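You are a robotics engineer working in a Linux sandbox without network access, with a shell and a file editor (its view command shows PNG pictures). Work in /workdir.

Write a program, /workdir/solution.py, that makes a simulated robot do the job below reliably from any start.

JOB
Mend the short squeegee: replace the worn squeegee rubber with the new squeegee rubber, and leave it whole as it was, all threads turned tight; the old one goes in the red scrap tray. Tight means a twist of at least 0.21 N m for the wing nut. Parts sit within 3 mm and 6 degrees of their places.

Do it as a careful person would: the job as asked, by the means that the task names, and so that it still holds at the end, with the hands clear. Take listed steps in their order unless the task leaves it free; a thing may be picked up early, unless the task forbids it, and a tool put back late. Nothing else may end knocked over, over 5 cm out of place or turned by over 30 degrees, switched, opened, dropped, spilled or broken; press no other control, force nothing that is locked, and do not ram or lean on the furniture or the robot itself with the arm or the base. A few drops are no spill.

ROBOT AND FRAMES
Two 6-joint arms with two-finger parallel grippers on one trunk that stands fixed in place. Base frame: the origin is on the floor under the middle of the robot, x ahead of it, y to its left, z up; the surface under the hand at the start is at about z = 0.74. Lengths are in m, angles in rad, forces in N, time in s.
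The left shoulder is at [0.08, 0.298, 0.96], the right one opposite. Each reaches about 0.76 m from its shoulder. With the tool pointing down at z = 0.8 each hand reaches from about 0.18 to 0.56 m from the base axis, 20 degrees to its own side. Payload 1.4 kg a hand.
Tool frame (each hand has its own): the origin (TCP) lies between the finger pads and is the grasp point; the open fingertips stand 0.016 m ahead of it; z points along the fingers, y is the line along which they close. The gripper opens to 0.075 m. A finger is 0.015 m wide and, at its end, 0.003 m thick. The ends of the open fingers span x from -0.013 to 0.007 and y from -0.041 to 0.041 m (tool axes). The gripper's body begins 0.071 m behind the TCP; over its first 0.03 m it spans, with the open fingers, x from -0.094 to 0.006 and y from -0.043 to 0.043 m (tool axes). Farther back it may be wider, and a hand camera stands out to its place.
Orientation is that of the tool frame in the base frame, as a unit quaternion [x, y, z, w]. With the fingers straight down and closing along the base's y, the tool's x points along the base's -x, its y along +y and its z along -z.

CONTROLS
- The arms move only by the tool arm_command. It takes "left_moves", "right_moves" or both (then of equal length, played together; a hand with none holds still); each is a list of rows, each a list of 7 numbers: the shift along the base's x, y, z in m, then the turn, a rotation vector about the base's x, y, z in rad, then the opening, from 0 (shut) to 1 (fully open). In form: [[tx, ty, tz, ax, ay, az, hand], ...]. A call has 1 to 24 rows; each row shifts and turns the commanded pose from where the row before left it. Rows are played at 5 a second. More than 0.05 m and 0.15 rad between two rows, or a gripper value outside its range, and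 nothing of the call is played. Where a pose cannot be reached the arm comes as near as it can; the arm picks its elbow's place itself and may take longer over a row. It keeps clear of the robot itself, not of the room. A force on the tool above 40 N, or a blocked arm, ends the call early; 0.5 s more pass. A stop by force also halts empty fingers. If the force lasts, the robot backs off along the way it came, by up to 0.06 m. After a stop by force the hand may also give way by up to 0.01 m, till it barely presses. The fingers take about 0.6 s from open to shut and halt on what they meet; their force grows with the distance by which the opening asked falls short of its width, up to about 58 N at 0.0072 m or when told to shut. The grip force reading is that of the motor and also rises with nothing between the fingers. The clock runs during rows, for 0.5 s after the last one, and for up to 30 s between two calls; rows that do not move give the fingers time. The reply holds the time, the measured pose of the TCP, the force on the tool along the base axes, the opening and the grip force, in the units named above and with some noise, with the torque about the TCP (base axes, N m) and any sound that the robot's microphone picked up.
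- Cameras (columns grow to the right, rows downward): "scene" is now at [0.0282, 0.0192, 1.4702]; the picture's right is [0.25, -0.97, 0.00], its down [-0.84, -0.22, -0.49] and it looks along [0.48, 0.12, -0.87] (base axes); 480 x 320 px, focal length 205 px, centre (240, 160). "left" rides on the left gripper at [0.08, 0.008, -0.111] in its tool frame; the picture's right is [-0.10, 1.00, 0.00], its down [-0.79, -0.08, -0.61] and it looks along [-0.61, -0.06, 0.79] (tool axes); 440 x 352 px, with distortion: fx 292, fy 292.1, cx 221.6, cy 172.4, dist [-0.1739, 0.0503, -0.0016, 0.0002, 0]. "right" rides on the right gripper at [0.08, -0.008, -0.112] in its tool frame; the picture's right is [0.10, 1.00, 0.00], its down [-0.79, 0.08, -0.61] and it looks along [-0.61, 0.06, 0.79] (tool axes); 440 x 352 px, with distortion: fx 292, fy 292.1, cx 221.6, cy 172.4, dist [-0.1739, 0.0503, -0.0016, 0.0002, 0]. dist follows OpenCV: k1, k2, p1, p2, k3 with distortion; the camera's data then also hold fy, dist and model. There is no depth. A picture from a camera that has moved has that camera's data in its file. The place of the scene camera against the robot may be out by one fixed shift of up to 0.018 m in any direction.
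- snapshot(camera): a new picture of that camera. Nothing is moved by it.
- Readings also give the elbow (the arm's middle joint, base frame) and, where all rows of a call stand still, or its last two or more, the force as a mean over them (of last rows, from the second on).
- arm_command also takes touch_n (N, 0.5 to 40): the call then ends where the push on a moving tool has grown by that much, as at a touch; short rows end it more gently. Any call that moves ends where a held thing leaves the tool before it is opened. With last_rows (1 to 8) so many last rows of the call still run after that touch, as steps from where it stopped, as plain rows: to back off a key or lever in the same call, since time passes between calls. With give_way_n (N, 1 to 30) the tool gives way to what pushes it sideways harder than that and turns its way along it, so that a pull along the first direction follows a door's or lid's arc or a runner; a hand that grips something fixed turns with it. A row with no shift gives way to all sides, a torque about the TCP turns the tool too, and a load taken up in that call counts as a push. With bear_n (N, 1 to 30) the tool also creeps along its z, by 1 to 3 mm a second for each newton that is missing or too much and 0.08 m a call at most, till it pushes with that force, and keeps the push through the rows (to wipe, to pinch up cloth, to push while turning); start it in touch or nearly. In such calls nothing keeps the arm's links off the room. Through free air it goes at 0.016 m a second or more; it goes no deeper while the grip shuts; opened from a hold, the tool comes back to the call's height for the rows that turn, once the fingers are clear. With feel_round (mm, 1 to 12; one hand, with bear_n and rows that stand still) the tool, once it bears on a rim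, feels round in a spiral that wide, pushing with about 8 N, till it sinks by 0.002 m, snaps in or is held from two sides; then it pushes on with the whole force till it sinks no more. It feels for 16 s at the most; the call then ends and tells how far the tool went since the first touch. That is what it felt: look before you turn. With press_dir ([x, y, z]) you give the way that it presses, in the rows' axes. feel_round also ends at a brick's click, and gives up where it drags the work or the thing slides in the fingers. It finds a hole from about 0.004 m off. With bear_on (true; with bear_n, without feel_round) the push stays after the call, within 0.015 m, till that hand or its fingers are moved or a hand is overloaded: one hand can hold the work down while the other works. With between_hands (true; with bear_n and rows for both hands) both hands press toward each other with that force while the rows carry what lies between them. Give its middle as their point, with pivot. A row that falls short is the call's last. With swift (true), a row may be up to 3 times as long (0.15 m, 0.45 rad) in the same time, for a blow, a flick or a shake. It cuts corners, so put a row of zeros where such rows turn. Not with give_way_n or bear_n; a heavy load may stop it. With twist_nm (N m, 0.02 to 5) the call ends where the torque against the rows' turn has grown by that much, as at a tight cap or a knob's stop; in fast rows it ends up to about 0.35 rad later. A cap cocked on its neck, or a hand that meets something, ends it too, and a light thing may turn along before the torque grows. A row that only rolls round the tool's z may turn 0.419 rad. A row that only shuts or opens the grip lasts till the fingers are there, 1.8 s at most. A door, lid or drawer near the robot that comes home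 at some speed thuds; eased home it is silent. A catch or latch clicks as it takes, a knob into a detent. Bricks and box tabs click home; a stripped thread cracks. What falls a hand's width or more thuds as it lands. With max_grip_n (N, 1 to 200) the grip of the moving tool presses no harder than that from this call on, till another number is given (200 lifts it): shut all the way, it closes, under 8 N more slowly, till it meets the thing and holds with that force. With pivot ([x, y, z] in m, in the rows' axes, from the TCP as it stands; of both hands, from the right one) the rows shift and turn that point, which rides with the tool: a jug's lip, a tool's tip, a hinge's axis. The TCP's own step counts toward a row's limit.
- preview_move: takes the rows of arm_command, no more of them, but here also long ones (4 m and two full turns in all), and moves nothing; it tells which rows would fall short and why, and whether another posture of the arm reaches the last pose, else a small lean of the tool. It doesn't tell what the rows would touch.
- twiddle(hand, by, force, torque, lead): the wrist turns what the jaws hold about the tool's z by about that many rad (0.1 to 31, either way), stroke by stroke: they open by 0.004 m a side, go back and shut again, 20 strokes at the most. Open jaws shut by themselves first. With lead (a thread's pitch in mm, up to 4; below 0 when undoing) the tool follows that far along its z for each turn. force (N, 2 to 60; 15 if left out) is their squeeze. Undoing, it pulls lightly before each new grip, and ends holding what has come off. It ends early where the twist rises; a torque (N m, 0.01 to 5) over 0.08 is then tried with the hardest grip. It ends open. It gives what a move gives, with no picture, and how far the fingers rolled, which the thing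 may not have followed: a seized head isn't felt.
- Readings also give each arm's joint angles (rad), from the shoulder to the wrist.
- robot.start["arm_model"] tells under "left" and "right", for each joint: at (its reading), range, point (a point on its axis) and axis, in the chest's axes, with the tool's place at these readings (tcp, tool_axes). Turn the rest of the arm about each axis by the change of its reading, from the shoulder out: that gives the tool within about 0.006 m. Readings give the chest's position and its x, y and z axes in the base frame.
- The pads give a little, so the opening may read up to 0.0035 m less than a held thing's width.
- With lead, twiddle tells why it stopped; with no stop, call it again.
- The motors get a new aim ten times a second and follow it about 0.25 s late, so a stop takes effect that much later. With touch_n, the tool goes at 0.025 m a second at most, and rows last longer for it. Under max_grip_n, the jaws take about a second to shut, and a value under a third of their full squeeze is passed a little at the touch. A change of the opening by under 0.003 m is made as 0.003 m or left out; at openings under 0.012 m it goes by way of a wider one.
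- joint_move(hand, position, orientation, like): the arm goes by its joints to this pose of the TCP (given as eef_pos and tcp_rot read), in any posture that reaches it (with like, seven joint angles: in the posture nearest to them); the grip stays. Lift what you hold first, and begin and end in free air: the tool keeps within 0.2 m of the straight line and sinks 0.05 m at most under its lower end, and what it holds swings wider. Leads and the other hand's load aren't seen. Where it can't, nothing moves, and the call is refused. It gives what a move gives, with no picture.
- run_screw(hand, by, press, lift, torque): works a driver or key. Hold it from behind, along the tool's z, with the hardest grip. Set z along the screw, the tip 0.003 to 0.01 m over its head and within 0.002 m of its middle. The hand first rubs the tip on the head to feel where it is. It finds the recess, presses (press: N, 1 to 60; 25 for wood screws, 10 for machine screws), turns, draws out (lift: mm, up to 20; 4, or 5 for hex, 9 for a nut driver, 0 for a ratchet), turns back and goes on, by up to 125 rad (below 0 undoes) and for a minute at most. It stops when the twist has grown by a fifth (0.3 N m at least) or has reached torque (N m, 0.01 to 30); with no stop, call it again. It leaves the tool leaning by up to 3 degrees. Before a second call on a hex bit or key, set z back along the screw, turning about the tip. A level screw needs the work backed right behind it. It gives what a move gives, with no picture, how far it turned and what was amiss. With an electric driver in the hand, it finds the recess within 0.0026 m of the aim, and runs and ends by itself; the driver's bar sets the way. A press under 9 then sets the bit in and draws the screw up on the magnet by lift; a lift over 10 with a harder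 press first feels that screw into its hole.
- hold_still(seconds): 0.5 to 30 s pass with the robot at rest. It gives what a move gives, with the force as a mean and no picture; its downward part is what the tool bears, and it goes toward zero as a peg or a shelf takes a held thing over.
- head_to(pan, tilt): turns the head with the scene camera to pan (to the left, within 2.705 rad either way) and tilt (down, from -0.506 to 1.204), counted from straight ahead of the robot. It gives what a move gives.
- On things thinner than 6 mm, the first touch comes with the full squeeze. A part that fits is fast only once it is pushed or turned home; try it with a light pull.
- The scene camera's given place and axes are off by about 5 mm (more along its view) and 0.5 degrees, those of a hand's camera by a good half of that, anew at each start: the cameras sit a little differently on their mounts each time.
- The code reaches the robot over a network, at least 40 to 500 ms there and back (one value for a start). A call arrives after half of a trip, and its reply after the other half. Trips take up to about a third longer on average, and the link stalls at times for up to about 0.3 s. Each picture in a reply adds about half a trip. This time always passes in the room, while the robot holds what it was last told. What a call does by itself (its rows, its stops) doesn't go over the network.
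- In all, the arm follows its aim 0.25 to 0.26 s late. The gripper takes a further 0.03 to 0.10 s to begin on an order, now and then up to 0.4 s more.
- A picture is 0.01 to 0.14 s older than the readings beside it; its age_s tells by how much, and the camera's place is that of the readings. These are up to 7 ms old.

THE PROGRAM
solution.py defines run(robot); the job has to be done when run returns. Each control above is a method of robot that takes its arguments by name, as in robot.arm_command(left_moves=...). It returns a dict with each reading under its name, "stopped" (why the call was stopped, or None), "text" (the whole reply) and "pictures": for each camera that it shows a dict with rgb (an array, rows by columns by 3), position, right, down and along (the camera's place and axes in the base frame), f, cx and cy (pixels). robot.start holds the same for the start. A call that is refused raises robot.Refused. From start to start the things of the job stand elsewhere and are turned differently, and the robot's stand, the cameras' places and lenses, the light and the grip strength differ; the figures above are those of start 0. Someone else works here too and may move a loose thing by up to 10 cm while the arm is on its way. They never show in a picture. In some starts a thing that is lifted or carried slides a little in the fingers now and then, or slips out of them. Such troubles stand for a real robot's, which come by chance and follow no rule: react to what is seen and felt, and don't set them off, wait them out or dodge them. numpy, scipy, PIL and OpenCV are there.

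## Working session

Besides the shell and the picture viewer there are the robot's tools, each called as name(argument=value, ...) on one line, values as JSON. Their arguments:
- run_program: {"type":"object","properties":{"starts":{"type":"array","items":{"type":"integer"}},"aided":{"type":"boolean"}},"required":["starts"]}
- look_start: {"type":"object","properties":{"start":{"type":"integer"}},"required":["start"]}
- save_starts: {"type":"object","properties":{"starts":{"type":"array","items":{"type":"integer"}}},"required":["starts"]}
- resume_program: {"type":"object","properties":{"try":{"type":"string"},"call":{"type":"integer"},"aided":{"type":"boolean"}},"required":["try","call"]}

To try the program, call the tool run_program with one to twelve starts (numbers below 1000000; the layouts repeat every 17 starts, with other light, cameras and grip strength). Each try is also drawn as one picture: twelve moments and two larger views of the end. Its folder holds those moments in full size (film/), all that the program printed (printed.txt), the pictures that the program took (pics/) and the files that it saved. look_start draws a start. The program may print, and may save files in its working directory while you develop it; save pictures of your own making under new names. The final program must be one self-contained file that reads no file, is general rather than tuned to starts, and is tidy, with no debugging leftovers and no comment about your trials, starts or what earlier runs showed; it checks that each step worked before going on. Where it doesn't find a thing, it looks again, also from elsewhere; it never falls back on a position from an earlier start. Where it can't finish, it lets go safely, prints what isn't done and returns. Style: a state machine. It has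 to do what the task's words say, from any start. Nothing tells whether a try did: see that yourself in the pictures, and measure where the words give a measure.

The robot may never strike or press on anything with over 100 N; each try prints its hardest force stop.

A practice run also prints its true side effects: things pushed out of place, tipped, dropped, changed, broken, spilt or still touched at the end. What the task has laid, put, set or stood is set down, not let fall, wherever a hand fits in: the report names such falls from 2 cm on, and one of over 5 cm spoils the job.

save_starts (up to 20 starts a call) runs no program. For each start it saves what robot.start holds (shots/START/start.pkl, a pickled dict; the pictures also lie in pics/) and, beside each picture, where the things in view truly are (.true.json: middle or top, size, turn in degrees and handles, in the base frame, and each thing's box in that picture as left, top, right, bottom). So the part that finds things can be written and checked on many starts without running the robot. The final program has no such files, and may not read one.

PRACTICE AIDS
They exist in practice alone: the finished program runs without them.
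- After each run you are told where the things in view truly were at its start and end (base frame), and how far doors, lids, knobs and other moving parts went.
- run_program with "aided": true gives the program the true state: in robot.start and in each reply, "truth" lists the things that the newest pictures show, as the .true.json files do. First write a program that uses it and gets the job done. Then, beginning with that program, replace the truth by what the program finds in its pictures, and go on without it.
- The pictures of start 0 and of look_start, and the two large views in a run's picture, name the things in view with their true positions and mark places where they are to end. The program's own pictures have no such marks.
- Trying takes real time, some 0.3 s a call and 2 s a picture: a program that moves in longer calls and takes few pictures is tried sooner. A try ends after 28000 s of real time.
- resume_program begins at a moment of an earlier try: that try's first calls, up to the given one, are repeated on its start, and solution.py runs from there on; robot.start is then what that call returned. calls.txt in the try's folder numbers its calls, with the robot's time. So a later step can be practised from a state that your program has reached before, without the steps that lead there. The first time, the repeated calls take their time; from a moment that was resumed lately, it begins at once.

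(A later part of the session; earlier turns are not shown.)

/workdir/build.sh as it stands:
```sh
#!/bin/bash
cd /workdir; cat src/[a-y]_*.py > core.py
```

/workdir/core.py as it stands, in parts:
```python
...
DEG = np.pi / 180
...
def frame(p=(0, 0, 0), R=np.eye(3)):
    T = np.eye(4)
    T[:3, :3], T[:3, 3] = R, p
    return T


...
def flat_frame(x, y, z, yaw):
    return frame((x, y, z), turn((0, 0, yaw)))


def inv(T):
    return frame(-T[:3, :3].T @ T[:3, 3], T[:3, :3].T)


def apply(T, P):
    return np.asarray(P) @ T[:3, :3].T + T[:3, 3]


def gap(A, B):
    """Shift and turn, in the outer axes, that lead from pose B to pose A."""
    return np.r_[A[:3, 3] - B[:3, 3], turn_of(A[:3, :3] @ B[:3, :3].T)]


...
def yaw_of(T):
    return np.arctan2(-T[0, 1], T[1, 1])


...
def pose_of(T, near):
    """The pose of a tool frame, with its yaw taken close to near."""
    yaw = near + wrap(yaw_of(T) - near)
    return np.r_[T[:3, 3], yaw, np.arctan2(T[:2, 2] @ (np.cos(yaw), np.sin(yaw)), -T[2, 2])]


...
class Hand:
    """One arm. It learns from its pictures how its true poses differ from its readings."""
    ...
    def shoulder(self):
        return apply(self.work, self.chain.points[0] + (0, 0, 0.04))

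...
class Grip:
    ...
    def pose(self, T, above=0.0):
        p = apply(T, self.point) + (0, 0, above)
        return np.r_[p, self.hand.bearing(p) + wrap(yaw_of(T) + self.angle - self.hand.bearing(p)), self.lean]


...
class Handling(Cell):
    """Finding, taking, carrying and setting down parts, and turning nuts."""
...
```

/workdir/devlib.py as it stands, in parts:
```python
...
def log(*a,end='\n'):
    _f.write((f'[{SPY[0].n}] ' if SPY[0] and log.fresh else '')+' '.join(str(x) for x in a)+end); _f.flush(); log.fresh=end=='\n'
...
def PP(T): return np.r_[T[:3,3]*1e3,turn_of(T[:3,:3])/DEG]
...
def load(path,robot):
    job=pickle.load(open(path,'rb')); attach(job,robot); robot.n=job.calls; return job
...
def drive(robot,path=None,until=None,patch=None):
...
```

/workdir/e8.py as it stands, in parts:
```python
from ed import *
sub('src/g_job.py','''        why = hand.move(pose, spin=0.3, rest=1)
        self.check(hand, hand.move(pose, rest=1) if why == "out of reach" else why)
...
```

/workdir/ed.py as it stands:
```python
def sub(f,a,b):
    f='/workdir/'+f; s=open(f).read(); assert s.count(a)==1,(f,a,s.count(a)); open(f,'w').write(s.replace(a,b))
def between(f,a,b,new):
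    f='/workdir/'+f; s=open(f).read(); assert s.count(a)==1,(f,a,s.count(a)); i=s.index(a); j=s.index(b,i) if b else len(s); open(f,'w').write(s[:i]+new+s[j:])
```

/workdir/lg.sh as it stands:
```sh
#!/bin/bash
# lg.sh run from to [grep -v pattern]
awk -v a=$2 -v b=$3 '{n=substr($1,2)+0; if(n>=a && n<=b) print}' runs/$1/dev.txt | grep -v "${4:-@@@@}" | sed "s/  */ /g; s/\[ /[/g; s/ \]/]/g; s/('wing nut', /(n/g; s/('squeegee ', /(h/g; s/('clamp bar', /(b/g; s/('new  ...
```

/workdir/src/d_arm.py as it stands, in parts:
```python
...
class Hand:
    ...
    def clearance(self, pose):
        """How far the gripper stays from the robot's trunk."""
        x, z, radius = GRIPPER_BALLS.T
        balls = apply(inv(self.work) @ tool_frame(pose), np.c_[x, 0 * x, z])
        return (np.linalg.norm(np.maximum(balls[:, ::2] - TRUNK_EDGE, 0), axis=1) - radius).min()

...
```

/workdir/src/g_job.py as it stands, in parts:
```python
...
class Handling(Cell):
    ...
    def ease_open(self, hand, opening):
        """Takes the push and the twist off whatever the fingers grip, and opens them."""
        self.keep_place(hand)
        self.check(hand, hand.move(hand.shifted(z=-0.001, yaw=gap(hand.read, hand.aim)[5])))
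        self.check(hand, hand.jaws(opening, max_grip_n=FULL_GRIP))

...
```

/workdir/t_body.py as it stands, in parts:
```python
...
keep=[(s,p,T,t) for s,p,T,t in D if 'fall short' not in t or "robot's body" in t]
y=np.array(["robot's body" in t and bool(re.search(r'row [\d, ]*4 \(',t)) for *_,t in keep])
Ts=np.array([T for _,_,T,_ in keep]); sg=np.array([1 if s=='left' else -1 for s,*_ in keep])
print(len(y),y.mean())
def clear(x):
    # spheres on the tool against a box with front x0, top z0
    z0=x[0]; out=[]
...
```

```bash
cd /workdir; W=170 ./lg.sh 049_start40 858 912 | grep -v look
```

```text
[858] send 1 [0.0,0.0,0.0,0.0,0.0,0.0] aim-read [1.7 -1.18 -1.08 0.22 -1.01 -1.58] w 0.0117 M [-0.04 0.07 0.01] False None
[859] send 1 [-0.0018,0.0012,-0.0069,0.0,0.0,0.0] aim-read [0.26 -0.51 -6.41 0.47 -0.5 -1.61] w 0.0117 M [-0.12 0.01 -0.02] False None
[860] send 3 [0.0002,0.0002,-0.0001,0.0,-0.002,-0.087] aim-read [1.21 0.28 -6.5 0.28 -0.77 -4.12] w 0.0117 M [0. -0.07 0.29] False None
[861] send 3 [0.0001,0.0004,0.0,-0.001,-0.003,-0.087] aim-read [0.98 0.43 -6.29 0.01 -0.63 -3.78] w 0.0117 M [-0.02 -0.08 0.22] False None
[862] send 3 [0.0001,0.0003,-0.0001,0.0,-0.002,-0.087] aim-read [0.13 0.44 -6.49 -0.02 -0.78 -3.45] w 0.0116 M [-0.01 -0.04 0.18] False None
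[863] send 3 [0.0001,0.0003,0.0,0.0,-0.003,-0.087] aim-read [0.14 0.74 -6.41 0.29 -0.32 -2.77] w 0.0112 M [-0.02 -0.01 0.08] False None
[864] send 3 [0.0002,0.0002,0.0,0.0,-0.002,-0.087] aim-read [0.2 0.55 -6.41 0.33 -0.49 -4.2] w 0.0111 M [0.03 0.04 0.27] False None
[865] send 3 [0.0002,0.0002,-0.0001,-0.001,-0.002,-0.087] aim-read [0.56 1.19 -6.42 0.4 -0.78 -4.42] w 0.0111 M [0.01 0.06 0.37] False None
[866] send 3 [0.0001,0.0002,0.0,0.0,-0.003,-0.087] aim-read [0.62 1.42 -6.52 0.43 -0.75 -4.92] w 0.0111 M [-0.01 0.22 0.46] False None
[867] send 3 [0.0002,0.0002,-0.0001,0.0,-0.002,-0.087] aim-read [0.48 1.45 -6.63 0.49 -0.65 -5.21] w 0.0111 M [0.11 0.22 0.47] False None
[867] the wing nut holds a twist of 0.43 N m
[868] send 1 [-0.0008,-0.0015,0.0056,0.0,0.003,0.091] aim-read [-0.05 0.7 -1.82 0.35 -0.69 -0.62] w 0.0111 M [-0.27 -0.04 -0.14] False None
[869] send 1 [0.0,0.0,0.0,0.0,0.0,0.0] aim-read [-1.8 -0.64 -2.49 -0.15 -0.3 -1.47] w 0.0431 M [-0.07 -0.01 -0.02] False None
[870] send 4 [0.0018,0.0002,0.0221,0.0,0.0,0.0] aim-read [-0.43 -0.6 3.52 -0.38 -0.54 -1.45] w 0.0431 M [-0.03 -0.01 -0.03] False None
[871] send 8 [-0.0003,-0.0035,0.0006,0.006,0.054,1.997] aim-read [-0.02 0.36 2.72 0.67 -0.28 -0.66] w 0.0431 M [-0.06 -0.03 -0.04] False None
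[873] send 10 [-0.0007,0.002,-0.0003,-0.003,-0.029,-1.049] aim-read [-1.46 -2.03 -1.58 -0.08 -0.49 -2.68] w 0.0431 M [0.04 -0.03 0.07] False None
[874] send 6 [0.0004,0.001,-0.0002,-0.001,-0.014,-0.522] aim-read [-2.51 -1.47 -1.2 -0.05 -0.08 -2.58] w 0.0431 M [0.02 -0.06 0.06] False None
[875] send 6 [0.0008,0.0005,-0.0002,-0.002,-0.014,-0.522] aim-read [-2.09 -2.62 0.53 -0.49 0.15 -2.64] w 0.0431 M [0. -0.04 0.03] False None
[876] gauge (np.float64(0.25),[-0.5,-45.2,22.6,0.0,0.0,-70.0])
[877] send 3 [-0.0001,-0.0003,0.0181,0.0,0.005,0.005] aim-read [-1.61 -2.37 4.54 -0.66 -0.02 -2.06] w 0.0431 M [0.05 -0.07 0.03] False None
[878] send 11 [0.0001,0.0869,0.0,0.018,0.064,2.27] aim-read [-1.05 -0.76 1.32 0.66 -0.09 -1.03] w 0.0431 M [-0.05 -0.01 -0.01] False None
[879] send 5 [-0.0001,-0.0001,-0.0185,0.0,0.0,0.0] aim-read [1.22 -1.67 -2.48 0.65 -0.33 -1.4] w 0.0431 M [-0.02 0.08 -0.03] False None
[881] send 10 [-0.0012,0.0019,-0.0003,-0.009,-0.029,-1.049] aim-read [-0.98 -2.12 -1.49 -0.06 -0.31 -2.48] w 0.0431 M [0.06 -0.04 0.07] False None
[882] send 6 [0.0003,0.001,-0.0002,-0.005,-0.015,-0.523] aim-read [-1.69 -1.77 -0.98 -0.37 -0.11 -2.57] w 0.0431 M [-0.02 -0.05 0.08] False None
[883] send 6 [0.0007,0.0007,-0.0001,-0.004,-0.014,-0.522] aim-read [-1.78 -1.48 -0.17 -0.64 0.21 -2.24] w 0.0431 M [-0.01 -0.05 0.05] False None
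[884] gauge (np.float64(0.24),[-0.4,45.0,22.7,0.0,0.0,-60.3])
[885] send 2 [-0.0015,-0.0013,0.0001,0.004,0.012,0.423] aim-read [1.91 -1.5 -0.78 -0.08 -0.96 0.9] w 0.0431 M [-0.03 0.07 -0.06] False None
[886] send 4 [0.0,-0.0001,-0.01,0.0,-0.001,0.0] aim-read [0.57 -0.4 -2.39 0.08 -0.84 -1.16] w 0.0431 M [0.02 0.05 -0.03] False None
[888] send 4 [0.0006,0.0005,-0.0099,0.001,-0.01,-0.009] aim-read [1.04 -0.28 -3.09 0.21 -0.8 -1.63] w 0.0431 M [-0.04 0.08 -0.01] False None
[889] send 1 [0.0,0.0,0.0,0.0,0.0,0.0] aim-read [1.12 -0.67 -2.58 -0.14 -0.71 -1.5] w 0.0116 M [-0.02 0. 0.] False None
[890] send 1 [-0.0012,0.0006,-0.0054,0.0,0.0,0.0] aim-read [-0.09 -0.83 -6.88 0.01 -0.69 -1.65] w 0.0116 M [0.02 0.12 0.] False None
[891] send 3 [0.0002,0.0002,0.0,0.0,-0.002,-0.087] aim-read [-0.2 -0.81 -6.5 0.28 -0.83 -4.25] w 0.0116 M [0.05 -0.1 0.32] False None
[892] send 3 [0.0002,0.0002,-0.0001,0.0,-0.002,-0.087] aim-read [-0.31 -0.61 -6.5 0.17 -0.62 -3.42] w 0.0116 M [-0.01 -0.05 0.2] False None
[893] send 3 [0.0002,0.0002,0.0,0.0,-0.003,-0.087] aim-read [-0.06 -0.06 -6.49 -0.08 -0.36 -2.96] w 0.0114 M [-0.04 -0.04 0.13] False None
[894] send 3 [0.0001,0.0002,-0.0001,0.0,-0.002,-0.087] aim-read [-0.49 -0.58 -6.31 0.17 -0.25 -2.87] w 0.0113 M [-0.02 0.05 0.1] False None
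[895] send 3 [0.0003,0.0001,0.0,0.0,-0.002,-0.087] aim-read [-0.04 -0.2 -6.2 0.08 -0.46 -4.66] w 0.0112 M [-0.06 0.12 0.42] False None
[896] send 3 [0.0002,0.0001,0.0,0.0,-0.003,-0.087] aim-read [-0.07 0.11 -6.2 0.04 -0.84 -5.22] w 0.0112 M [-0.31 -0.27 0.51] False None
[896] the wing nut holds a twist of 0.46 N m
[897] send 1 [-0.0002,-0.0001,0.0052,0.0,0.003,0.091] aim-read [-0.67 -0.49 -2. 0.06 -0.53 -0.26] w 0.0112 M [-0.21 -0.2 -0.25] False None
[898] send 1 [0.0,0.0,0.0,0.0,0.0,0.0] aim-read [0.08 -0.85 -1.69 -0.18 -0.57 -1.32] w 0.0432 M [-0.03 0.01 -0.07] False None
[899] send 4 [0.0007,-0.0003,0.0201,0.0,0.0,0.0] aim-read [-0.8 -0.83 3.21 -0.09 -0.64 -1.31] w 0.0432 M [-0.06 -0.03 -0.07] False None
[900] send 8 [0.0001,-0.0036,0.0006,-0.002,0.056,2.099] aim-read [0.82 -0.38 1.53 0.87 -0.4 -0.49] w 0.0432 M [-0.04 -0.02 -0.08] False None
[902] send 10 [-0.0011,0.0019,-0.0003,0.002,-0.028,-1.049] aim-read [1.1 -2.74 -0.87 -0.09 -0.62 -2.61] w 0.0432 M [0.05 0.07 0.03] False None
[903] send 6 [0.0003,0.001,-0.0001,0.0,-0.014,-0.523] aim-read [-2.68 -1.76 -1.9 0.03 -0.13 -2.52] w 0.0432 M [0.01 -0.05 0.06] False None
[904] send 6 [0.0007,0.0007,-0.0002,0.0,-0.014,-0.522] aim-read [-2.2 -2.4 -1.68 -0.31 -0.13 -2.46] w 0.0432 M [0.02 -0.04 0.07] False None
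[905] gauge (np.float64(0.24),[0.1,45.5,22.8,0.0,0.0,-65.9])
[905] === STATE inspect 1 clock 1413.7 pics 10 real 83
[905] step: check the mended squeegee
[906] send 3 [-0.0002,-0.0005,0.0184,0.0,0.005,0.005] aim-read [-1.27 -3.43 3.33 -0.45 -0.17 -2.14] w 0.0432 M [0.04 -0.05 0.03] False None
[907] send 5 [-0.0008,-0.0478,0.0354,0.008,0.033,0.959] aim-read [-2.27 0.08 -2.02 0.77 -0.18 -0.69] w 0.075 M [-0.05 -0.04 -0.08] False None
[908] spot (bTrue,[-0.8,-0.1,15.5,-0.0,0.5,-0.2])
[909] send 9 [-0.209,0.2969,0.0902,0.05,0.161,0.539] aim-read [-3.62 -1.18 -0.1 -0.25 0.37 -3.14] w 0.075 M [-0.01 -0.03 0.06] False None
[910] send 12 [0.2387,0.1715,-0.0936,0.02,-0.166,0.283] aim-read [0.35 0.31 0.29 0.06 0.19 -0.17] w 0.075 M [0.02 -0.01 0.01] False None
[911] spot ('scrap tray',np.True_,[18.9,-242.0,0.0,0.0,0.0,-0.6])
[912] send 2 [0.0114,0.002,0.0,0.0,0.0,-0.003] aim-read [0.06 0.16 -0.02 -0.12 0.51 -0.23] w 0.075 M [0.02 -0.01 0.] False None
```

```bash
cd /workdir; python3 - <<'E'
from ed import *
sub('src/g_job.py','''        """Takes the push and the twist off whatever the fingers grip, and opens them."""''','''        """Takes the push and most of the twist off whatever the fingers grip, and opens them."""''')
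sub('src/g_job.py','yaw=gap(hand.read, hand.aim)[5])))','yaw=0.6 * gap(hand.read, hand.aim)[5])))')
E
./build.sh; grep -h -o "the [a-z ]* slipped out" runs/0[2-4]*/dev.txt runs/039*/printed.txt 2>/dev/null | sort | uniq -c; ls -d runs/025_* runs/034_* runs/036_* runs/039_* runs/047_* | wc -l; W=200 ./lg.sh 047_start38 395 430 | cut -c1-200 | head -30
```

```text
      6 the clamp bar slipped out
      5 the new rubber slipped out
      1 the worn rubber slipped out
58
[396] look l [14.81 255.85 11.57] miss [-0.07 -1.09 -0.05 -0.52 0.26 0.41] F [0.16 0.26 2.47] w 0.0609 [(new[370,295,761],-90,0),(h[379,60,767],-90,0)]
[396] spot ('new rubber',True,[26.2,236.6,8.3,0.0,-0.1,0.0])
[398] look l [14.72 255.82 11.35] miss [0.02 -1.06 0.17 -0.54 0.09 0.41] F [-3.4 0.75 2.74] w 0.0441 [(new[370,295,761],-90,0),(h[379,60,767],-90,0)]
[401] STOP stopped in row 4 (left hand): the held thing left the tool; the commanded pose is now the measured one clock: 737.5 left_eef_pos: [0.3711,0.3171,0.7976] left_tcp_rot: [0.71,0.699,-0.042,0.0
[403] failed: the new rubber slipped out of the fingers
[406] === STATE fit_new -1 clock 743.4 pics 61 real 1120
[406] step: fit the new rubber
[409] look l [-0.82 -2.95 71.34] miss [0.82 2.95 -1.34 0.58 -0.13 0.74] F [-3.4 5.1 0.3] w 0.075 [(new[370,298,761],-91,0),(h[379,60,767],-90,0)]
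[411] look l [1.56 1.54 71.05] miss [-1.56 -1.54 -1.05 -0.52 0.31 -0.58] F [-2.1 3.2 0.5] w 0.075 [(new[370,298,761],-91,0),(h[379,60,767],-90,0)]
[411] spot (np.True_,[0.0,-0.2,0.0,0.0,0.0,0.0])
[413] look l [26.13 236.96 99.25] miss [1.17 0.63 0.75 0.49 0. 0.89] F [3. 0.6 -1.6] w 0.075 [(new[370,298,761],-91,0),(h[379,60,767],-90,0)]
[413] spot ('new rubber',True,[26.1,238.9,8.2,0.3,0.6,-0.4])
[413] GRIP new rubber left -90 10 clear 0.127
[416] look l [14.75 258.64 41.04] miss [0.05 -1.69 -2.64 -0.61 -0.19 -0.22] F [-0.7 -1.4 3.2] w 0.0609 [(new[370,298,761],-91,0),(h[379,60,767],-90,0)]
[416] spot ('new rubber',True,[26.5,239.6,8.4,0.2,-0.1,-0.6])
[418] look l [16.18 258.79 23.84] miss [-0.97 -1.14 -0.39 -0.6 0.01 -0.39] F [-0.55 0.09 2.24] w 0.0609 [(new[370,298,761],-91,0),(h[379,60,767],-90,0)]
[418] spot ('new rubber',True,[26.6,239.6,8.5,0.2,-0.0,-0.6])
[420] look l [14.01 257.12 10.05] miss [1.24 0.62 1.52 -0.06 -0.22 0.22] F [-1.57 -0.28 2.12] w 0.0609 [(new[370,298,761],-91,0),(h[379,60,767],-90,0)]
[420] spot ('new rubber',True,[26.5,239.5,8.4,0.1,-0.3,-0.5])
[422] look l [14.75 257.11 9.88] miss [0.49 0.63 1.7 -0.06 -0.03 0.28] F [-2.35 -0.51 3.2] w 0.0441 [(new[370,298,762],-91,0),(h[379,60,767],-90,0)]
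```

```bash
cd /workdir; cat > solution.py <<'E'
import sys; sys.path.insert(0,'/workdir')
from devlib import *
_fp=Handling.free_places
EDGE=[False]
def free_places(self,part):
    if self.state not in ('remove_nut','remove_bar'): return _fp(self,part)
    k=int(abs(self.robot.start['left_joint angles'][0])*1000)%2
    if isinstance(part,Nut): return [frame((x,(0.12 if part.end>0 else 0.2) if k else (0.1 if part.end>0 else 0.03),0)) for x in (-0.152,-0.145,-0.14)]
    return [frame((x,-0.04 if k else -0.12,0)) for x in (-0.125,-0.12,-0.11)]
Handling.free_places=free_places
_gf,_pf,_sd=Handling.goal_for,Handling.pose_for,Handling.set_down
def goal_for(self,grip,part,goal):
    if isinstance(part,Nut) and goal[2,3]==0 and self.state=='remove_nut': return flat_frame(*goal[:3,3],-0.4-grip.angle)
    return _gf(self,grip,part,goal)
def pose_for(self,hand,goal,z=None):
    p=_pf(self,hand,goal,z)
    if isinstance(hand.load,Nut) and goal[2,3]==0 and self.state=='remove_nut':
        g=flat_frame(*goal[:2,3],goal[2,3] if z is None else z,-0.4-yaw_of(inv(hand.load.held)))
        p=pose_of(g@inv(hand.load.held),0)
    return p
def set_down(self,hand,goal):
    part=hand.load; _sd(self,hand,goal)
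    if self.state in ('remove_nut','remove_bar'):
        log('LEFT AT',part.name,PP(part.T),part.lost); part.T=frame((0.06,-0.02,0))@part.T
Handling.goal_for,Handling.pose_for,Handling.set_down=goal_for,pose_for,set_down
_ci=Handling.close_in
def close_in(self,grip,part):
    log('GRIP',part.name,grip.hand.side,round(grip.angle/DEG),round(grip.lean/DEG),'clear %.3f'%grip.hand.clearance(grip.pose(part.T)))
    return _ci(self,grip,part)
Handling.close_in=close_in
def run(robot): drive(robot)
E
```

```text
(no output)
```

run_program(starts=[1,4,8,18], aided=true)

```text
start 1: the program ran to its end; ended at 1898 s after 1189 calls; force stops 0; side effects: none; picture: runs/050_start1/film.png
truly, at the start (base frame, m): new squeegee rubber middle [0.369, 0.295, 0.761], turned -90.0 degrees; clamp bar middle [0.355, 0.06, 0.768], turned -90.0 degrees; wing nut middle [0.355, 0.105, 0.781], turned -90.0 degrees; wing nut middle [0.355, 0.015, 0.781], turned -90.0 degrees; worn squeegee rubber middle [0.343, 0.06, 0.759], turned -90.0 degrees; red scrap tray top [0.375, -0.18, 0.753], turned -90.0 degrees; squeegee work board middle [0.325, 0.06, 0.748], turned -90.0 degrees; squeegee holder middle [0.379, 0.06, 0.767], turned -90.0 degrees; red scrap tray middle [0.375, -0.18, 0.761], turned -90.0 degrees; squeegee leaflet middle [0.632, 0.076, 0.873], turned -97.0 degrees
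truly, at the end (base frame, m): new squeegee rubber middle [0.345, 0.059, 0.759], turned -90.0 degrees; clamp bar middle [0.356, 0.06, 0.768], turned -90.0 degrees; wing nut middle [0.356, 0.015, 0.781], turned 118.0 degrees; wing nut middle [0.203, 0.26, 0.758], turned -25.0 degrees; worn squeegee rubber middle [0.374, -0.184, 0.757], turned -89.0 degrees; red scrap tray top [0.376, -0.18, 0.753], turned -90.0 degrees; red scrap tray middle [0.376, -0.18, 0.761], turned -90.0 degrees; squeegee work board middle [0.325, 0.06, 0.748], turned -90.0 degrees; squeegee holder middle [0.38, 0.06, 0.767], turned -90.0 degrees; printed yellow t-shirt middle [0.391, 0.67, 0.775], its own corners (two of the hem, then the upper outer ends) [[0.471, 0.666, 0.742], [0.396, 0.647, 0.741], [0.374, 0.768, 0.741], [0.452, 0.597, 0.743]], the middle of its top edge [0.299, 0.723, 0.742], 17% lying open
fit_nut {('fit_nut', 1): 8}

start 4: the program ran to its end; ended at 1691 s after 941 calls; force stops 0; side effects: none; picture: runs/050_start4/film.png
truly, at the start (base frame, m): new squeegee rubber middle [0.369, 0.295, 0.761], turned -90.0 degrees; clamp bar middle [0.355, 0.06, 0.768], turned -90.0 degrees; wing nut middle [0.355, 0.105, 0.781], turned -90.0 degrees; wing nut middle [0.355, 0.015, 0.781], turned -90.0 degrees; worn squeegee rubber middle [0.343, 0.06, 0.759], turned -90.0 degrees; red scrap tray top [0.375, -0.18, 0.753], turned -90.0 degrees; squeegee work board middle [0.325, 0.06, 0.748], turned -90.0 degrees; red scrap tray middle [0.375, -0.18, 0.761], turned -90.0 degrees; squeegee holder middle [0.379, 0.06, 0.767], turned -90.0 degrees; squeegee leaflet middle [0.652, 0.143, 0.873], turned -83.0 degrees
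truly, at the end (base frame, m): new squeegee rubber middle [0.345, 0.06, 0.759], turned -90.0 degrees; clamp bar middle [0.357, 0.061, 0.768], turned -90.0 degrees; wing nut middle [0.356, 0.105, 0.781], turned 134.0 degrees; wing nut middle [0.355, 0.015, 0.781], turned 122.0 degrees; worn squeegee rubber middle [0.374, -0.181, 0.757], turned -89.0 degrees; red scrap tray top [0.376, -0.18, 0.753], turned -90.0 degrees; red scrap tray middle [0.376, -0.18, 0.761], turned -90.0 degrees; squeegee work board middle [0.326, 0.06, 0.748], turned -90.0 degrees; squeegee holder middle [0.38, 0.06, 0.767], turned -90.0 degrees; printed yellow t-shirt middle [0.391, 0.67, 0.775], its own corners (two of the hem, then the upper outer ends) [[0.472, 0.665, 0.742], [0.396, 0.647, 0.741], [0.375, 0.768, 0.741], [0.452, 0.597, 0.743]], the middle of its top edge [0.299, 0.723, 0.742], 17% lying open
done {}

start 8: the program ran to its end; ended at 1600 s after 955 calls; force stops 0; side effects: none; picture: runs/050_start8/film.png
truly, at the start (base frame, m): new squeegee rubber middle [0.369, 0.295, 0.761], turned -90.0 degrees; clamp bar middle [0.355, 0.06, 0.768], turned -90.0 degrees; wing nut middle [0.355, 0.105, 0.781], turned -90.0 degrees; wing nut middle [0.355, 0.015, 0.781], turned -90.0 degrees; worn squeegee rubber middle [0.343, 0.06, 0.759], turned -90.0 degrees; red scrap tray top [0.375, -0.18, 0.753], turned -90.0 degrees; red scrap tray middle [0.375, -0.18, 0.761], turned -90.0 degrees; squeegee holder middle [0.379, 0.06, 0.767], turned -90.0 degrees; squeegee work board middle [0.325, 0.06, 0.748], turned -90.0 degrees; squeegee leaflet middle [0.649, 0.105, 0.873], turned -97.0 degrees
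truly, at the end (base frame, m): new squeegee rubber middle [0.345, 0.06, 0.759], turned -90.0 degrees; clamp bar middle [0.357, 0.06, 0.768], turned -90.0 degrees; wing nut middle [0.356, 0.106, 0.781], turned 136.0 degrees; wing nut middle [0.356, 0.016, 0.781], turned -56.0 degrees; worn squeegee rubber middle [0.377, -0.183, 0.757], turned -89.0 degrees; red scrap tray top [0.376, -0.18, 0.753], turned -90.0 degrees; red scrap tray middle [0.376, -0.18, 0.761], turned -90.0 degrees; squeegee work board middle [0.326, 0.06, 0.748], turned -90.0 degrees; printed yellow t-shirt middle [0.391, 0.67, 0.775], its own corners (two of the hem, then the upper outer ends) [[0.472, 0.665, 0.742], [0.396, 0.647, 0.741], [0.375, 0.768, 0.741], [0.452, 0.597, 0.743]], the middle of its top edge [0.299, 0.723, 0.742], 17% lying open; squeegee holder middle [0.38, 0.061, 0.767], turned -90.0 degrees
done {}

start 18: the program ran to its end; ended at 1375 s after 899 calls; force stops 0; side effects: none; picture: runs/050_start18/film.png
truly, at the start (base frame, m): new squeegee rubber middle [0.369, 0.295, 0.761], turned -90.0 degrees; clamp bar middle [0.355, 0.06, 0.768], turned -90.0 degrees; wing nut middle [0.355, 0.105, 0.781], turned -90.0 degrees; wing nut middle [0.355, 0.015, 0.781], turned -90.0 degrees; worn squeegee rubber middle [0.343, 0.06, 0.759], turned -90.0 degrees; red scrap tray top [0.375, -0.18, 0.753], turned -90.0 degrees; squeegee work board middle [0.325, 0.06, 0.748], turned -90.0 degrees; squeegee holder middle [0.379, 0.06, 0.767], turned -90.0 degrees; red scrap tray middle [0.375, -0.18, 0.761], turned -90.0 degrees; squeegee leaflet middle [0.632, 0.076, 0.873], turned -97.0 degrees
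truly, at the end (base frame, m): new squeegee rubber middle [0.344, 0.06, 0.759], turned -91.0 degrees; clamp bar middle [0.356, 0.061, 0.768], turned -90.0 degrees; wing nut middle [0.355, 0.015, 0.781], turned 116.0 degrees; wing nut middle [0.356, 0.105, 0.781], turned -57.0 degrees; worn squeegee rubber middle [0.375, -0.181, 0.757], turned -89.0 degrees; red scrap tray top [0.376, -0.18, 0.753], turned -90.0 degrees; red scrap tray middle [0.376, -0.18, 0.761], turned -90.0 degrees; squeegee work board middle [0.326, 0.06, 0.748], turned -90.0 degrees; squeegee holder middle [0.38, 0.06, 0.767], turned -90.0 degrees; printed yellow t-shirt middle [0.391, 0.67, 0.775], its own corners (two of the hem, then the upper outer ends) [[0.471, 0.666, 0.742], [0.396, 0.647, 0.741], [0.374, 0.768, 0.741], [0.452, 0.597, 0.743]], the middle of its top edge [0.299, 0.723, 0.742], 17% lying open
done {}
```

```bash
cd /workdir; for s in 1 4 8 18; do echo "== $s"; grep -h "GRIP\|LEFT AT\|failed\|STOP\|UNSURE" runs/050_start$s/dev.txt | sed 's/  */ /g' | cut -c1-110 | uniq -f1 | head -32; done
```

```text
== 1
[161] GRIP wing nut right 180 -10 clear 0.147
[186] LEFT AT wing nut [-153.71 120.64 0. 0. 0. 157.4 ] True
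[309] GRIP wing nut left 180 -10 clear 0.143
[333] LEFT AT wing nut [-153.08 201.25 0. 0. 0. 154.62] False
[333] GRIP clamp bar left -90 10 clear 0.114
[359] LEFT AT clamp bar [-125.35 -39.09 -0.11 0.19 -0.89 -0.26] False
[359] GRIP worn rubber right 90 10 clear 0.101
[399] GRIP new rubber left -90 10 clear 0.124
[446] GRIP clamp bar left -90 10 clear 0.048
[449] GRIP clamp bar left -90 10 clear -0.013
[453] GRIP clamp bar left -90 10 clear -0.012
[501] GRIP wing nut left 180 0 clear 0.032
[504] GRIP wing nut left 180 -10 clear 0.008
[694] failed: the left arm was stopped: out of reach
[762] GRIP wing nut left 180 10 clear 0.136
[777] GRIP wing nut right 0 10 clear 0.119
[849] GRIP wing nut right 0 10 clear 0.117
[867] failed: the wing nut could not be taken
[871] GRIP wing nut right 0 10 clear 0.118
[889] GRIP wing nut right 0 10 clear 0.119
[925] GRIP wing nut right 0 10 clear 0.117
[943] GRIP wing nut right 0 10 clear 0.118
[979] failed: the wing nut could not be taken
[983] GRIP wing nut right 0 10 clear 0.119
[1001] GRIP wing nut right 0 10 clear 0.118
[1037] GRIP wing nut right 0 10 clear 0.119
[1055] GRIP wing nut right 0 10 clear 0.118
[1088] failed: the wing nut could not be taken
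[1092] GRIP wing nut left 180 10 clear 0.136
[1143] GRIP wing nut right 0 10 clear 0.118
[1158] GRIP wing nut right 0 10 clear 0.146
[1173] GRIP wing nut right 0 10 clear 0.120
== 4
[161] GRIP wing nut right 180 -10 clear 0.135
[186] LEFT AT wing nut [-153.04 99.97 0. 0. 0. 157.6 ] True
[307] GRIP wing nut right 180 -10 clear 0.133
[330] LEFT AT wing nut [-152.51 29.15 0. 0. 0. 157.95] True
[330] GRIP clamp bar right 90 10 clear 0.104
[358] LEFT AT clamp bar [-110.56 -121.08 -0.93 0.2 -0.58 0.05] False
[358] GRIP worn rubber right 90 10 clear 0.091
[397] GRIP new rubber left -90 10 clear 0.118
[445] GRIP clamp bar left -90 10 clear 0.051
[448] GRIP clamp bar left -90 10 clear -0.010
[537] GRIP wing nut left 180 -10 clear -0.001
[715] GRIP wing nut left 180 -10 clear -0.002
== 8
[154] GRIP wing nut right 180 -10 clear 0.159
[181] LEFT AT wing nut [-153.09 99.59 0. 0. 0. 158.15] True
[296] GRIP wing nut right 0 -10 clear 0.105
[319] LEFT AT wing nut [-152.58 30.53 0. 0. 0. -24.17] True
[319] GRIP clamp bar right 90 10 clear 0.128
[345] LEFT AT clamp bar [-125.06 -119.49 -1.38 0.26 -0.38 0.08] False
[345] GRIP worn rubber right 90 10 clear 0.115
[387] GRIP new rubber left -90 10 clear 0.142
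[434] GRIP clamp bar left -90 10 clear 0.061
[437] GRIP clamp bar left -90 10 clear 0.001
[497] GRIP wing nut left 0 -10 clear 0.023
[704] GRIP wing nut left 180 -10 clear 0.024
== 18
[156] GRIP wing nut right 180 -10 clear 0.169
[179] LEFT AT wing nut [-152.8 100.18 0. -0. -0. -115.79] False
[294] GRIP wing nut right 0 -10 clear 0.111
[319] LEFT AT wing nut [-152.31 29.51 0. 0. 0. 61.1 ] False
[319] GRIP clamp bar right 90 10 clear 0.136
[345] LEFT AT clamp bar [-125.81 -119.53 -1.04 0.39 0.17 -0.18] False
[345] GRIP worn rubber right 90 10 clear 0.124
[384] GRIP new rubber left -90 10 clear 0.149
[431] GRIP clamp bar left -90 10 clear 0.070
[434] GRIP clamp bar left -90 10 clear 0.012
[438] GRIP clamp bar left -90 10 clear 0.010
[486] GRIP wing nut left 180 10 clear 0.034
[489] GRIP wing nut left 0 -10 clear 0.031
[659] GRIP wing nut left 0 10 clear 0.034
[665] GRIP wing nut left 180 -10 clear 0.032
```

```bash
cd /workdir; W=150 ./lg.sh 050_start1 680 800 | grep -v "^\[[0-9]*\] step" | head -70
```

```text
[680] look l [2.58 45.2 67.14] miss [-2.58 -0.2 2.86 -0.26 0.91 -1.15] F [4.5 -2.2 -1.2] w 0.0749 [(n[356,15,781],118,0),(n[203,260,758],-25,0)]
[680] spot (np.True_,[0.4,-0.2,0.0,0.0,0.0,0.0])
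[682] look l [-94.15 96.5 97.87] miss [0.43 4.14 2.13 0.03 0.42 1.31] F [3.4 -3.4 -0.7] w 0.0749 [(n[356,15,781],118,0),(n[203,260,758],-25,0)]
[682] spot (1,False,[-93.7,100.6,0.0,0.0,0.0,157.4])
[684] look l [-83.02 96.63 98.33] miss [3.02 3.37 1.67 -0.19 0.47 1.13] F [-3.4 1.1 -0.3] w 0.0749 [(n[356,15,781],118,0),(n[203,260,758],-25,0)]
[684] spot (1,False,[-93.7,100.6,0.0,0.0,0.0,157.4])
[686] look l [-128.24 99.41 98.45] miss [-1.76 0.59 1.55 -0.62 1.1 -0.59] F [2.1 -2.6 -0.1] w 0.0749 [(n[356,15,781],118,0),(n[203,260,758],-25,0)]
[686] spot (1,False,[-93.7,100.6,0.0,0.0,0.0,157.4])
[688] look l [-82.72 198. 100.37] miss [2.72 2. -0.37 -0.2 0.33 1.1] F [-3.3 0.7 -0.3] w 0.0749 [(n[356,15,781],118,0),(n[203,260,758],-25,0)]
[688] spot (1,False,[-93.7,100.6,0.0,0.0,0.0,157.4])
[690] look l [-79.13 -4.84 98.33] miss [-0.87 4.84 1.67 0.21 0.85 -0.36] F [-2.6 4.1 0.1] w 0.0749 [(n[356,15,781],118,0),(n[203,260,758],-25,0)]
[690] spot (1,False,[-93.7,100.6,0.0,0.0,0.0,157.4])
[692] look l [21.32 98.07 99.54] miss [-1.32 1.93 0.46 -0.31 0.81 0.21] F [-5.5 1.7 -0.3] w 0.0749 [(n[356,15,781],118,0),(n[203,260,758],-25,0)]
[692] spot (1,False,[-93.7,100.6,0.0,0.0,0.0,157.4])
[694] failed: the left arm was stopped: out of reach
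[694] === STATE fit_nut 1 clock 1089.1 pics 110 real 1302
[696] look l [-4.29 40.81 71.33] miss [4.29 4.19 -1.33 0.88 -0.09 1.38] F [-4.2 3.5 0.2] w 0.0749 [(n[356,15,781],118,0),(n[203,260,758],-25,0)]
[698] look l [-0.24 44.17 71.56] miss [0.24 0.83 -1.56 -0.66 0.44 -0.72] F [0.7 -0.7 0.9] w 0.0749 [(n[356,15,781],118,0),(n[203,260,758],-25,0)]
[698] spot (np.True_,[0.4,-0.1,0.0,0.0,0.0,0.0])
[700] look l [-99.93 96.39 101.34] miss [6.22 4.25 -1.34 0.53 -0.54 1.63] F [2.7 -1.9 -0.2] w 0.0749 [(n[356,15,781],118,0),(n[203,260,758],-25,0)]
[700] spot (1,False,[-93.7,100.6,0.0,0.0,0.0,157.4])
[702] look l [-85.97 95.78 101.5] miss [5.97 4.22 -1.5 0.43 -0.59 1.25] F [-3.7 1.7 0.2] w 0.0749 [(n[356,15,781],118,0),(n[203,260,758],-25,0)]
[702] spot (1,False,[-93.7,100.6,0.0,0.0,0.0,157.4])
[704] look l [-133.94 97.33 100.1] miss [3.94 2.67 -0.1 -0.59 -0.02 -0.33] F [2.5 -2.2 -0.2] w 0.0749 [(n[356,15,781],118,0),(n[203,260,758],-25,0)]
[704] spot (1,False,[-93.7,100.6,0.0,0.0,0.0,157.4])
[706] look l [-85.91 198.2 101.07] miss [5.91 1.8 -1.07 0.68 -0.4 1.2] F [-3.5 1. -1.2] w 0.0749 [(n[356,15,781],118,0),(n[203,260,758],-25,0)]
[706] spot (1,False,[-93.7,100.6,0.0,0.0,0.0,157.4])
[708] look l [-85.16 -2.91 99.94] miss [5.16 2.91 0.06 0.25 -0.23 -0.08] F [-2.5 4. 0.4] w 0.0749 [(n[356,15,781],118,0),(n[203,260,758],-25,0)]
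[708] spot (1,False,[-93.7,100.6,0.0,0.0,0.0,157.4])
[710] look l [15.51 98.62 102.9] miss [4.49 1.38 -2.9 0.27 -0.02 0.25] F [-4.7 1.7 0.] w 0.0749 [(n[356,15,781],118,0),(n[203,260,758],-25,0)]
[710] spot (1,False,[-93.7,100.6,0.0,0.0,0.0,157.4])
[712] failed: the left arm was stopped: out of reach
[712] === STATE fit_nut 1 clock 1110.1 pics 118 real 1321
[714] look l [-1.61 43.62 69.67] miss [1.61 1.38 0.33 1.08 0.1 1.23] F [-3.3 2.1 0.2] w 0.0749 [(n[356,15,781],118,0),(n[203,260,758],-25,0)]
[716] look l [0.64 45.16 69.96] miss [-0.64 -0.16 0.04 -0.34 0.25 -0.86] F [1. -1.3 0.7] w 0.0749 [(n[356,15,781],118,0),(n[203,260,758],-25,0)]
[716] spot (np.True_,[0.3,-0.2,0.0,0.0,0.0,0.0])
[718] look l [-95.63 97.72 99.75] miss [1.92 2.92 0.25 0.71 -0.31 2.04] F [2.5 -2.8 0.2] w 0.0749 [(n[356,15,781],118,0),(n[203,260,758],-25,0)]
[718] spot (1,False,[-93.7,100.6,0.0,0.0,0.0,157.4])
[720] look l [-82.38 97.16 100.14] miss [2.38 2.84 -0.14 0.73 -0.39 1.46] F [-2.6 2.1 -0.4] w 0.0749 [(n[356,15,781],118,0),(n[203,260,758],-25,0)]
[720] spot (1,False,[-93.7,100.6,0.0,0.0,0.0,157.4])
[722] look l [-131.49 98.84 99.14] miss [1.49 1.16 0.86 -0.21 0.07 -0.15] F [3.4 -2.9 0.] w 0.0749 [(n[356,15,781],118,0),(n[203,260,758],-25,0)]
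[722] spot (1,False,[-93.7,100.6,0.0,0.0,0.0,157.4])
[724] look l [-82.14 198.19 101.91] miss [2.14 1.81 -1.91 0.72 0.21 1.44] F [-1.2 0.5 -0.5] w 0.0749 [(n[356,15,781],118,0),(n[203,260,758],-25,0)]
[724] spot (1,False,[-93.7,100.6,0.0,0.0,0.0,157.4])
[726] look l [-83.16 -4.01 99.11] miss [3.16 4.01 0.89 0.43 -0.1 0.19] F [-2.9 3.7 -1.] w 0.0749 [(n[356,15,781],118,0),(n[203,260,758],-25,0)]
[726] spot (1,False,[-93.7,100.6,0.0,0.0,0.0,157.4])
[728] look l [17.75 99.63 99.9] miss [2.25 0.37 0.1 0.34 0.18 0.6] F [-4.9 2.3 -0.4] w 0.0749 [(n[356,15,781],118,0),(n[203,260,758],-25,0)]
[728] spot (1,False,[-93.7,100.6,0.0,0.0,0.0,157.4])
[730] failed: the left arm was stopped: out of reach
[730] === STATE fit_nut 1 clock 1131.2 pics 126 real 1341
[732] look l [-2.02 44.99 69.79] miss [2.02 0.01 0.21 1.16 -0.01 1.43] F [-4.7 3.8 0.4] w 0.0749 [(n[356,15,781],118,0),(n[203,260,758],-25,0)]
[734] look l [1.1 45.82 69.03] miss [-1.1 -0.82 0.97 -0.9 -0.03 -0.65] F [-1.8 1.4 -1.] w 0.0749 [(n[356,15,781],118,0),(n[203,260,758],-25,0)]
[734] spot (np.True_,[0.3,0.0,0.0,0.0,0.0,0.0])
[736] look l [-96.82 97.78 99.48] miss [3.11 2.85 0.52 0.41 -0.61 1.86] F [1. -1.4 0.9] w 0.0749 [(n[356,15,781],118,0),(n[203,260,758],-25,0)]
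[736] spot (1,False,[-93.7,100.6,0.0,0.0,0.0,157.4])
[738] look l [-83.15 97.08 99.81] miss [3.15 2.92 0.19 0.45 -0.65 1.59] F [-3.3 1.6 -0.8] w 0.0749 [(n[356,15,781],118,0),(n[203,260,758],-25,0)]
[738] spot (1,False,[-93.7,100.6,0.0,0.0,0.0,157.4])
[740] look l [-130.37 98.79 100.23] miss [0.37 1.21 -0.23 -0.5 -0.14 -0.08] F [3.4 -2. 0.5] w 0.0749 [(n[356,15,781],118,0),(n[203,260,758],-25,0)]
[740] spot (1,False,[-93.7,100.6,0.0,0.0,0.0,157.4])
[742] look l [-82.56 199.74 99.91] miss [2.56 0.26 0.09 0.79 -0.87 1.24] F [-2.9 0.9 -1.1] w 0.0749 [(n[356,15,781],118,0),(n[203,260,758],-25,0)]
[742] spot (1,False,[-93.7,100.6,0.0,0.0,0.0,157.4])
[744] look l [-79.77 -2.57 98.04] miss [-0.23 2.57 1.96 0.25 -0.3 -0.16] F [-4.4 3. 0.2] w 0.0749 [(n[356,15,781],118,0),(n[203,260,758],-25,0)]
[744] spot (1,False,[-93.7,100.6,0.0,0.0,0.0,157.4])
[746] look l [19.46 100.87 97.28] miss [0.54 -0.87 2.72 0.22 -0.07 0.76] F [-4.2 1.9 0.] w 0.0749 [(n[356,15,781],118,0),(n[203,260,758],-25,0)]
[746] spot (1,False,[-93.7,100.6,0.0,0.0,0.0,157.4])
[748] failed: the left arm was stopped: out of reach
[748] === STATE fit_nut 1 clock 1151.9 pics 134 real 1359
[750] look l [-1.19 42.49 70.71] miss [1.19 2.51 -0.71 1.23 -0.02 1.6] F [-4.6 2.9 1.4] w 0.0749 [(n[356,15,781],118,0),(n[203,260,758],-25,0)]
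[752] look l [0.79 45.51 69.59] miss [-0.79 -0.51 0.41 -0.65 0.06 -0.47] F [-2.9 2. 0.3] w 0.0749 [(n[356,15,781],118,0),(n[203,260,758],-25,0)]
[752] spot (np.True_,[0.4,-0.2,0.0,0.0,0.0,0.0])
```

```bash
cd /workdir; W=120 ./lg.sh 050_start1 752 870 | grep -v "step" | grep -B1 "spot (1,True" | grep -v "^--" | cut -c1-100 | head -30; grep -c "spot (-\?1, False" runs/047_start*/dev.txt
```

```text
[762] look l [-81.81 -3.59 99.22] miss [1.81 3.59 0.78 0.54 -0.39 0.32] F [-3.4 3.4 -0.3] w 0.0749 [
[762] spot (1,True,[13.9,-57.5,6.0,0.0,0.0,117.1])
[777] look r [-85.55 -102.67 99.64] miss [5.55 2.67 0.36 0.34 -0.42 0.87] F [-2.2 -1.8 0.6] w 0.0749
[777] spot (1,True,[14.5,-32.5,6.0,0.0,0.0,117.1])
[795] look r [-82.49 -102.73 100.26] miss [2.49 2.73 -0.26 0.6 -0.64 0.76] F [-3.2 -3.7 0.3] w 0.074
[795] spot (1,True,[14.2,-32.9,6.0,0.0,0.0,117.1])
[813] look r [-82.83 -101.25 100.6] miss [2.83 1.25 -0.6 0.48 -0.74 0.92] F [-3.8 -3.6 0.4] w 0.0749
[813] spot (1,True,[14.1,-32.8,6.0,0.0,0.0,117.3])
[831] look r [-82.14 -102.95 100.94] miss [2.14 2.95 -0.94 0.63 -0.7 0.88] F [-3.8 -3.8 -0.3] w 0.07
[831] spot (1,True,[14.3,-32.8,6.0,0.0,0.0,118.5])
[849] look r [-84.62 -102.16 100.74] miss [4.62 2.16 -0.74 0.58 -0.91 0.7] F [-3.1 -4. -0.1] w 0.074
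[849] spot (1,True,[13.7,-33.4,6.0,0.0,0.0,121.1])
[867] look r [-83.87 -100.66 99.28] miss [3.87 0.66 0.72 0.53 -0.92 0.96] F [-3.3 -3.6 -0.6] w 0.074
[867] spot (1,True,[14.6,-33.6,6.0,0.0,0.0,120.4])
runs/047_start17/dev.txt:0
runs/047_start18/dev.txt:0
runs/047_start19/dev.txt:0
runs/047_start21/dev.txt:0
runs/047_start25/dev.txt:0
runs/047_start35/dev.txt:0
runs/047_start37/dev.txt:0
runs/047_start38/dev.txt:0
runs/047_start40/dev.txt:0
runs/047_start42/dev.txt:0
```

```bash
cd /workdir; cat > t_b4.py <<'E'
import pickle,numpy as np,glob
from core import *
from t_body import keep,y,Ts,sg
class R: pass
r=R(); r.start=pickle.load(open(sorted(glob.glob('shots/*/start.pkl'))[0],'rb'))
h=Hand(r,'left'); print(apply(inv(h.work),h.shoulder()))
c=np.array([h.clearance(p) for s,p,T,t in keep])
cam=Ts[:,:3,3]+Ts[:,:3,0]*0.08+Ts[:,:3,2]*-0.111
S=np.c_[0.08+0*sg,0.298*sg,0.96+0*sg]; d=np.linalg.norm(cam-S,axis=1)
o=np.argsort(d); o=o[c[o]>0][:40]
print(' '.join('%.3f%s'%(d[i],'B' if y[i] else ('x' if 'fall short' in keep[i][3] else '.')) for i in o))
print('missed',[(round(c[i],3),round(d[i],3),keep[i][1][:3].round(2).tolist()) for i in np.argsort(-c*y)[:8]])
from t_body import D
X=[(np.linalg.norm(apply(T,(0.08,0,-0.111))-(0.08,0.298*(1 if s=='left' else -1),0.96)),p,t) for s,p,T,t in D if 'fall short' in t and "robot's body" not in t]
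print(len(X)); 
for dd,p,t in sorted(X,key=lambda a:a[0])[:8]: print(round(dd,3),p.round(2),t[28:120])
E
python3 t_b4.py | tail -13
```

```text
845 0.2781065088757396
[0.06   0.3    0.9589]
0.032B 0.036B 0.057B 0.059B 0.062B 0.076. 0.078. 0.080. 0.081B 0.083B 0.088x 0.093x 0.094B 0.101. 0.101B 0.101B 0.102. 0.103B 0.103B 0.103. 0.104. 0.105. 0.106. 0.107. 0.108. 0.110. 0.111. 0.116. 0.116. 0.117. 0.118. 0.118. 0.118. 0.118. 0.121. 0.121. 0.121. 0.122. 0.122. 0.123.
missed [(np.float64(0.022), np.float64(0.032), [0.22, -0.27, 0.11]), (np.float64(0.021), np.float64(0.081), [0.22, 0.33, 0.03]), (np.float64(0.011), np.float64(0.361), [0.26, -0.01, 0.0]), (np.float64(0.01), np.float64(0.057), [0.2, 0.31, 0.05]), (np.float64(0.01), np.float64(0.036), [0.21, -0.24, 0.11]), (np.float64(0.007), np.float64(0.307), [0.25, -0.02, 0.0]), (np.float64(0.006), np.float64(0.103), [0.21, -0.36, 0.0]), (np.float64(0.005), np.float64(0.101), [0.23, 0.36, 0.05])]
55
0.152 [ 0.2  -0.38  0.03 -1.97 -0.17]  row 2, 3, 4 (row 2: joint 6 at its end (1 is at the shoulder); short by 0.002 m and 0.314 r
0.16 [ 0.21 -0.3   0.11 -1.69  0.  ]  row 2, 3 (row 2: joint 6 at its end (1 is at the shoulder); short by 0.001 m and 0.087 rad;
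0.166 [0.23 0.39 0.11 1.79 0.  ] row 2, 3 (row 2: joint 6 at its end (1 is at the shoulder); short by 0.003 m and 0.192 rad; 
0.168 [0.2  0.38 0.03 1.78 0.3 ] row 2, 3, 4 (row 2: joint 6 at its end (1 is at the shoulder); short by 0.002 m and 0.314 ra
0.172 [ 0.22  0.35  0.    1.83 -0.17] row 2, 3, 4 (row 2: joint 6 at its end (1 is at the shoulder); short by 0.002 m and 0.175 ra
0.175 [ 0.23  0.34  0.05  2.05 -0.17] row 2, 3, 4 (row 2: joint 6 at its end (1 is at the shoulder); short by 0.001 m and 0.401 ra
0.177 [0.2  0.29 0.05 1.66 0.17] row 2, 3, 4 (row 2: joint 6 at its end (1 is at the shoulder); short by 0.002 m and 0.14 rad
0.185 [0.21 0.29 0.11 1.84 0.17] row 2, 3 (row 2: joint 6 at its end (1 is at the shoulder); short by 0.001 m and 0.314 rad; 
```

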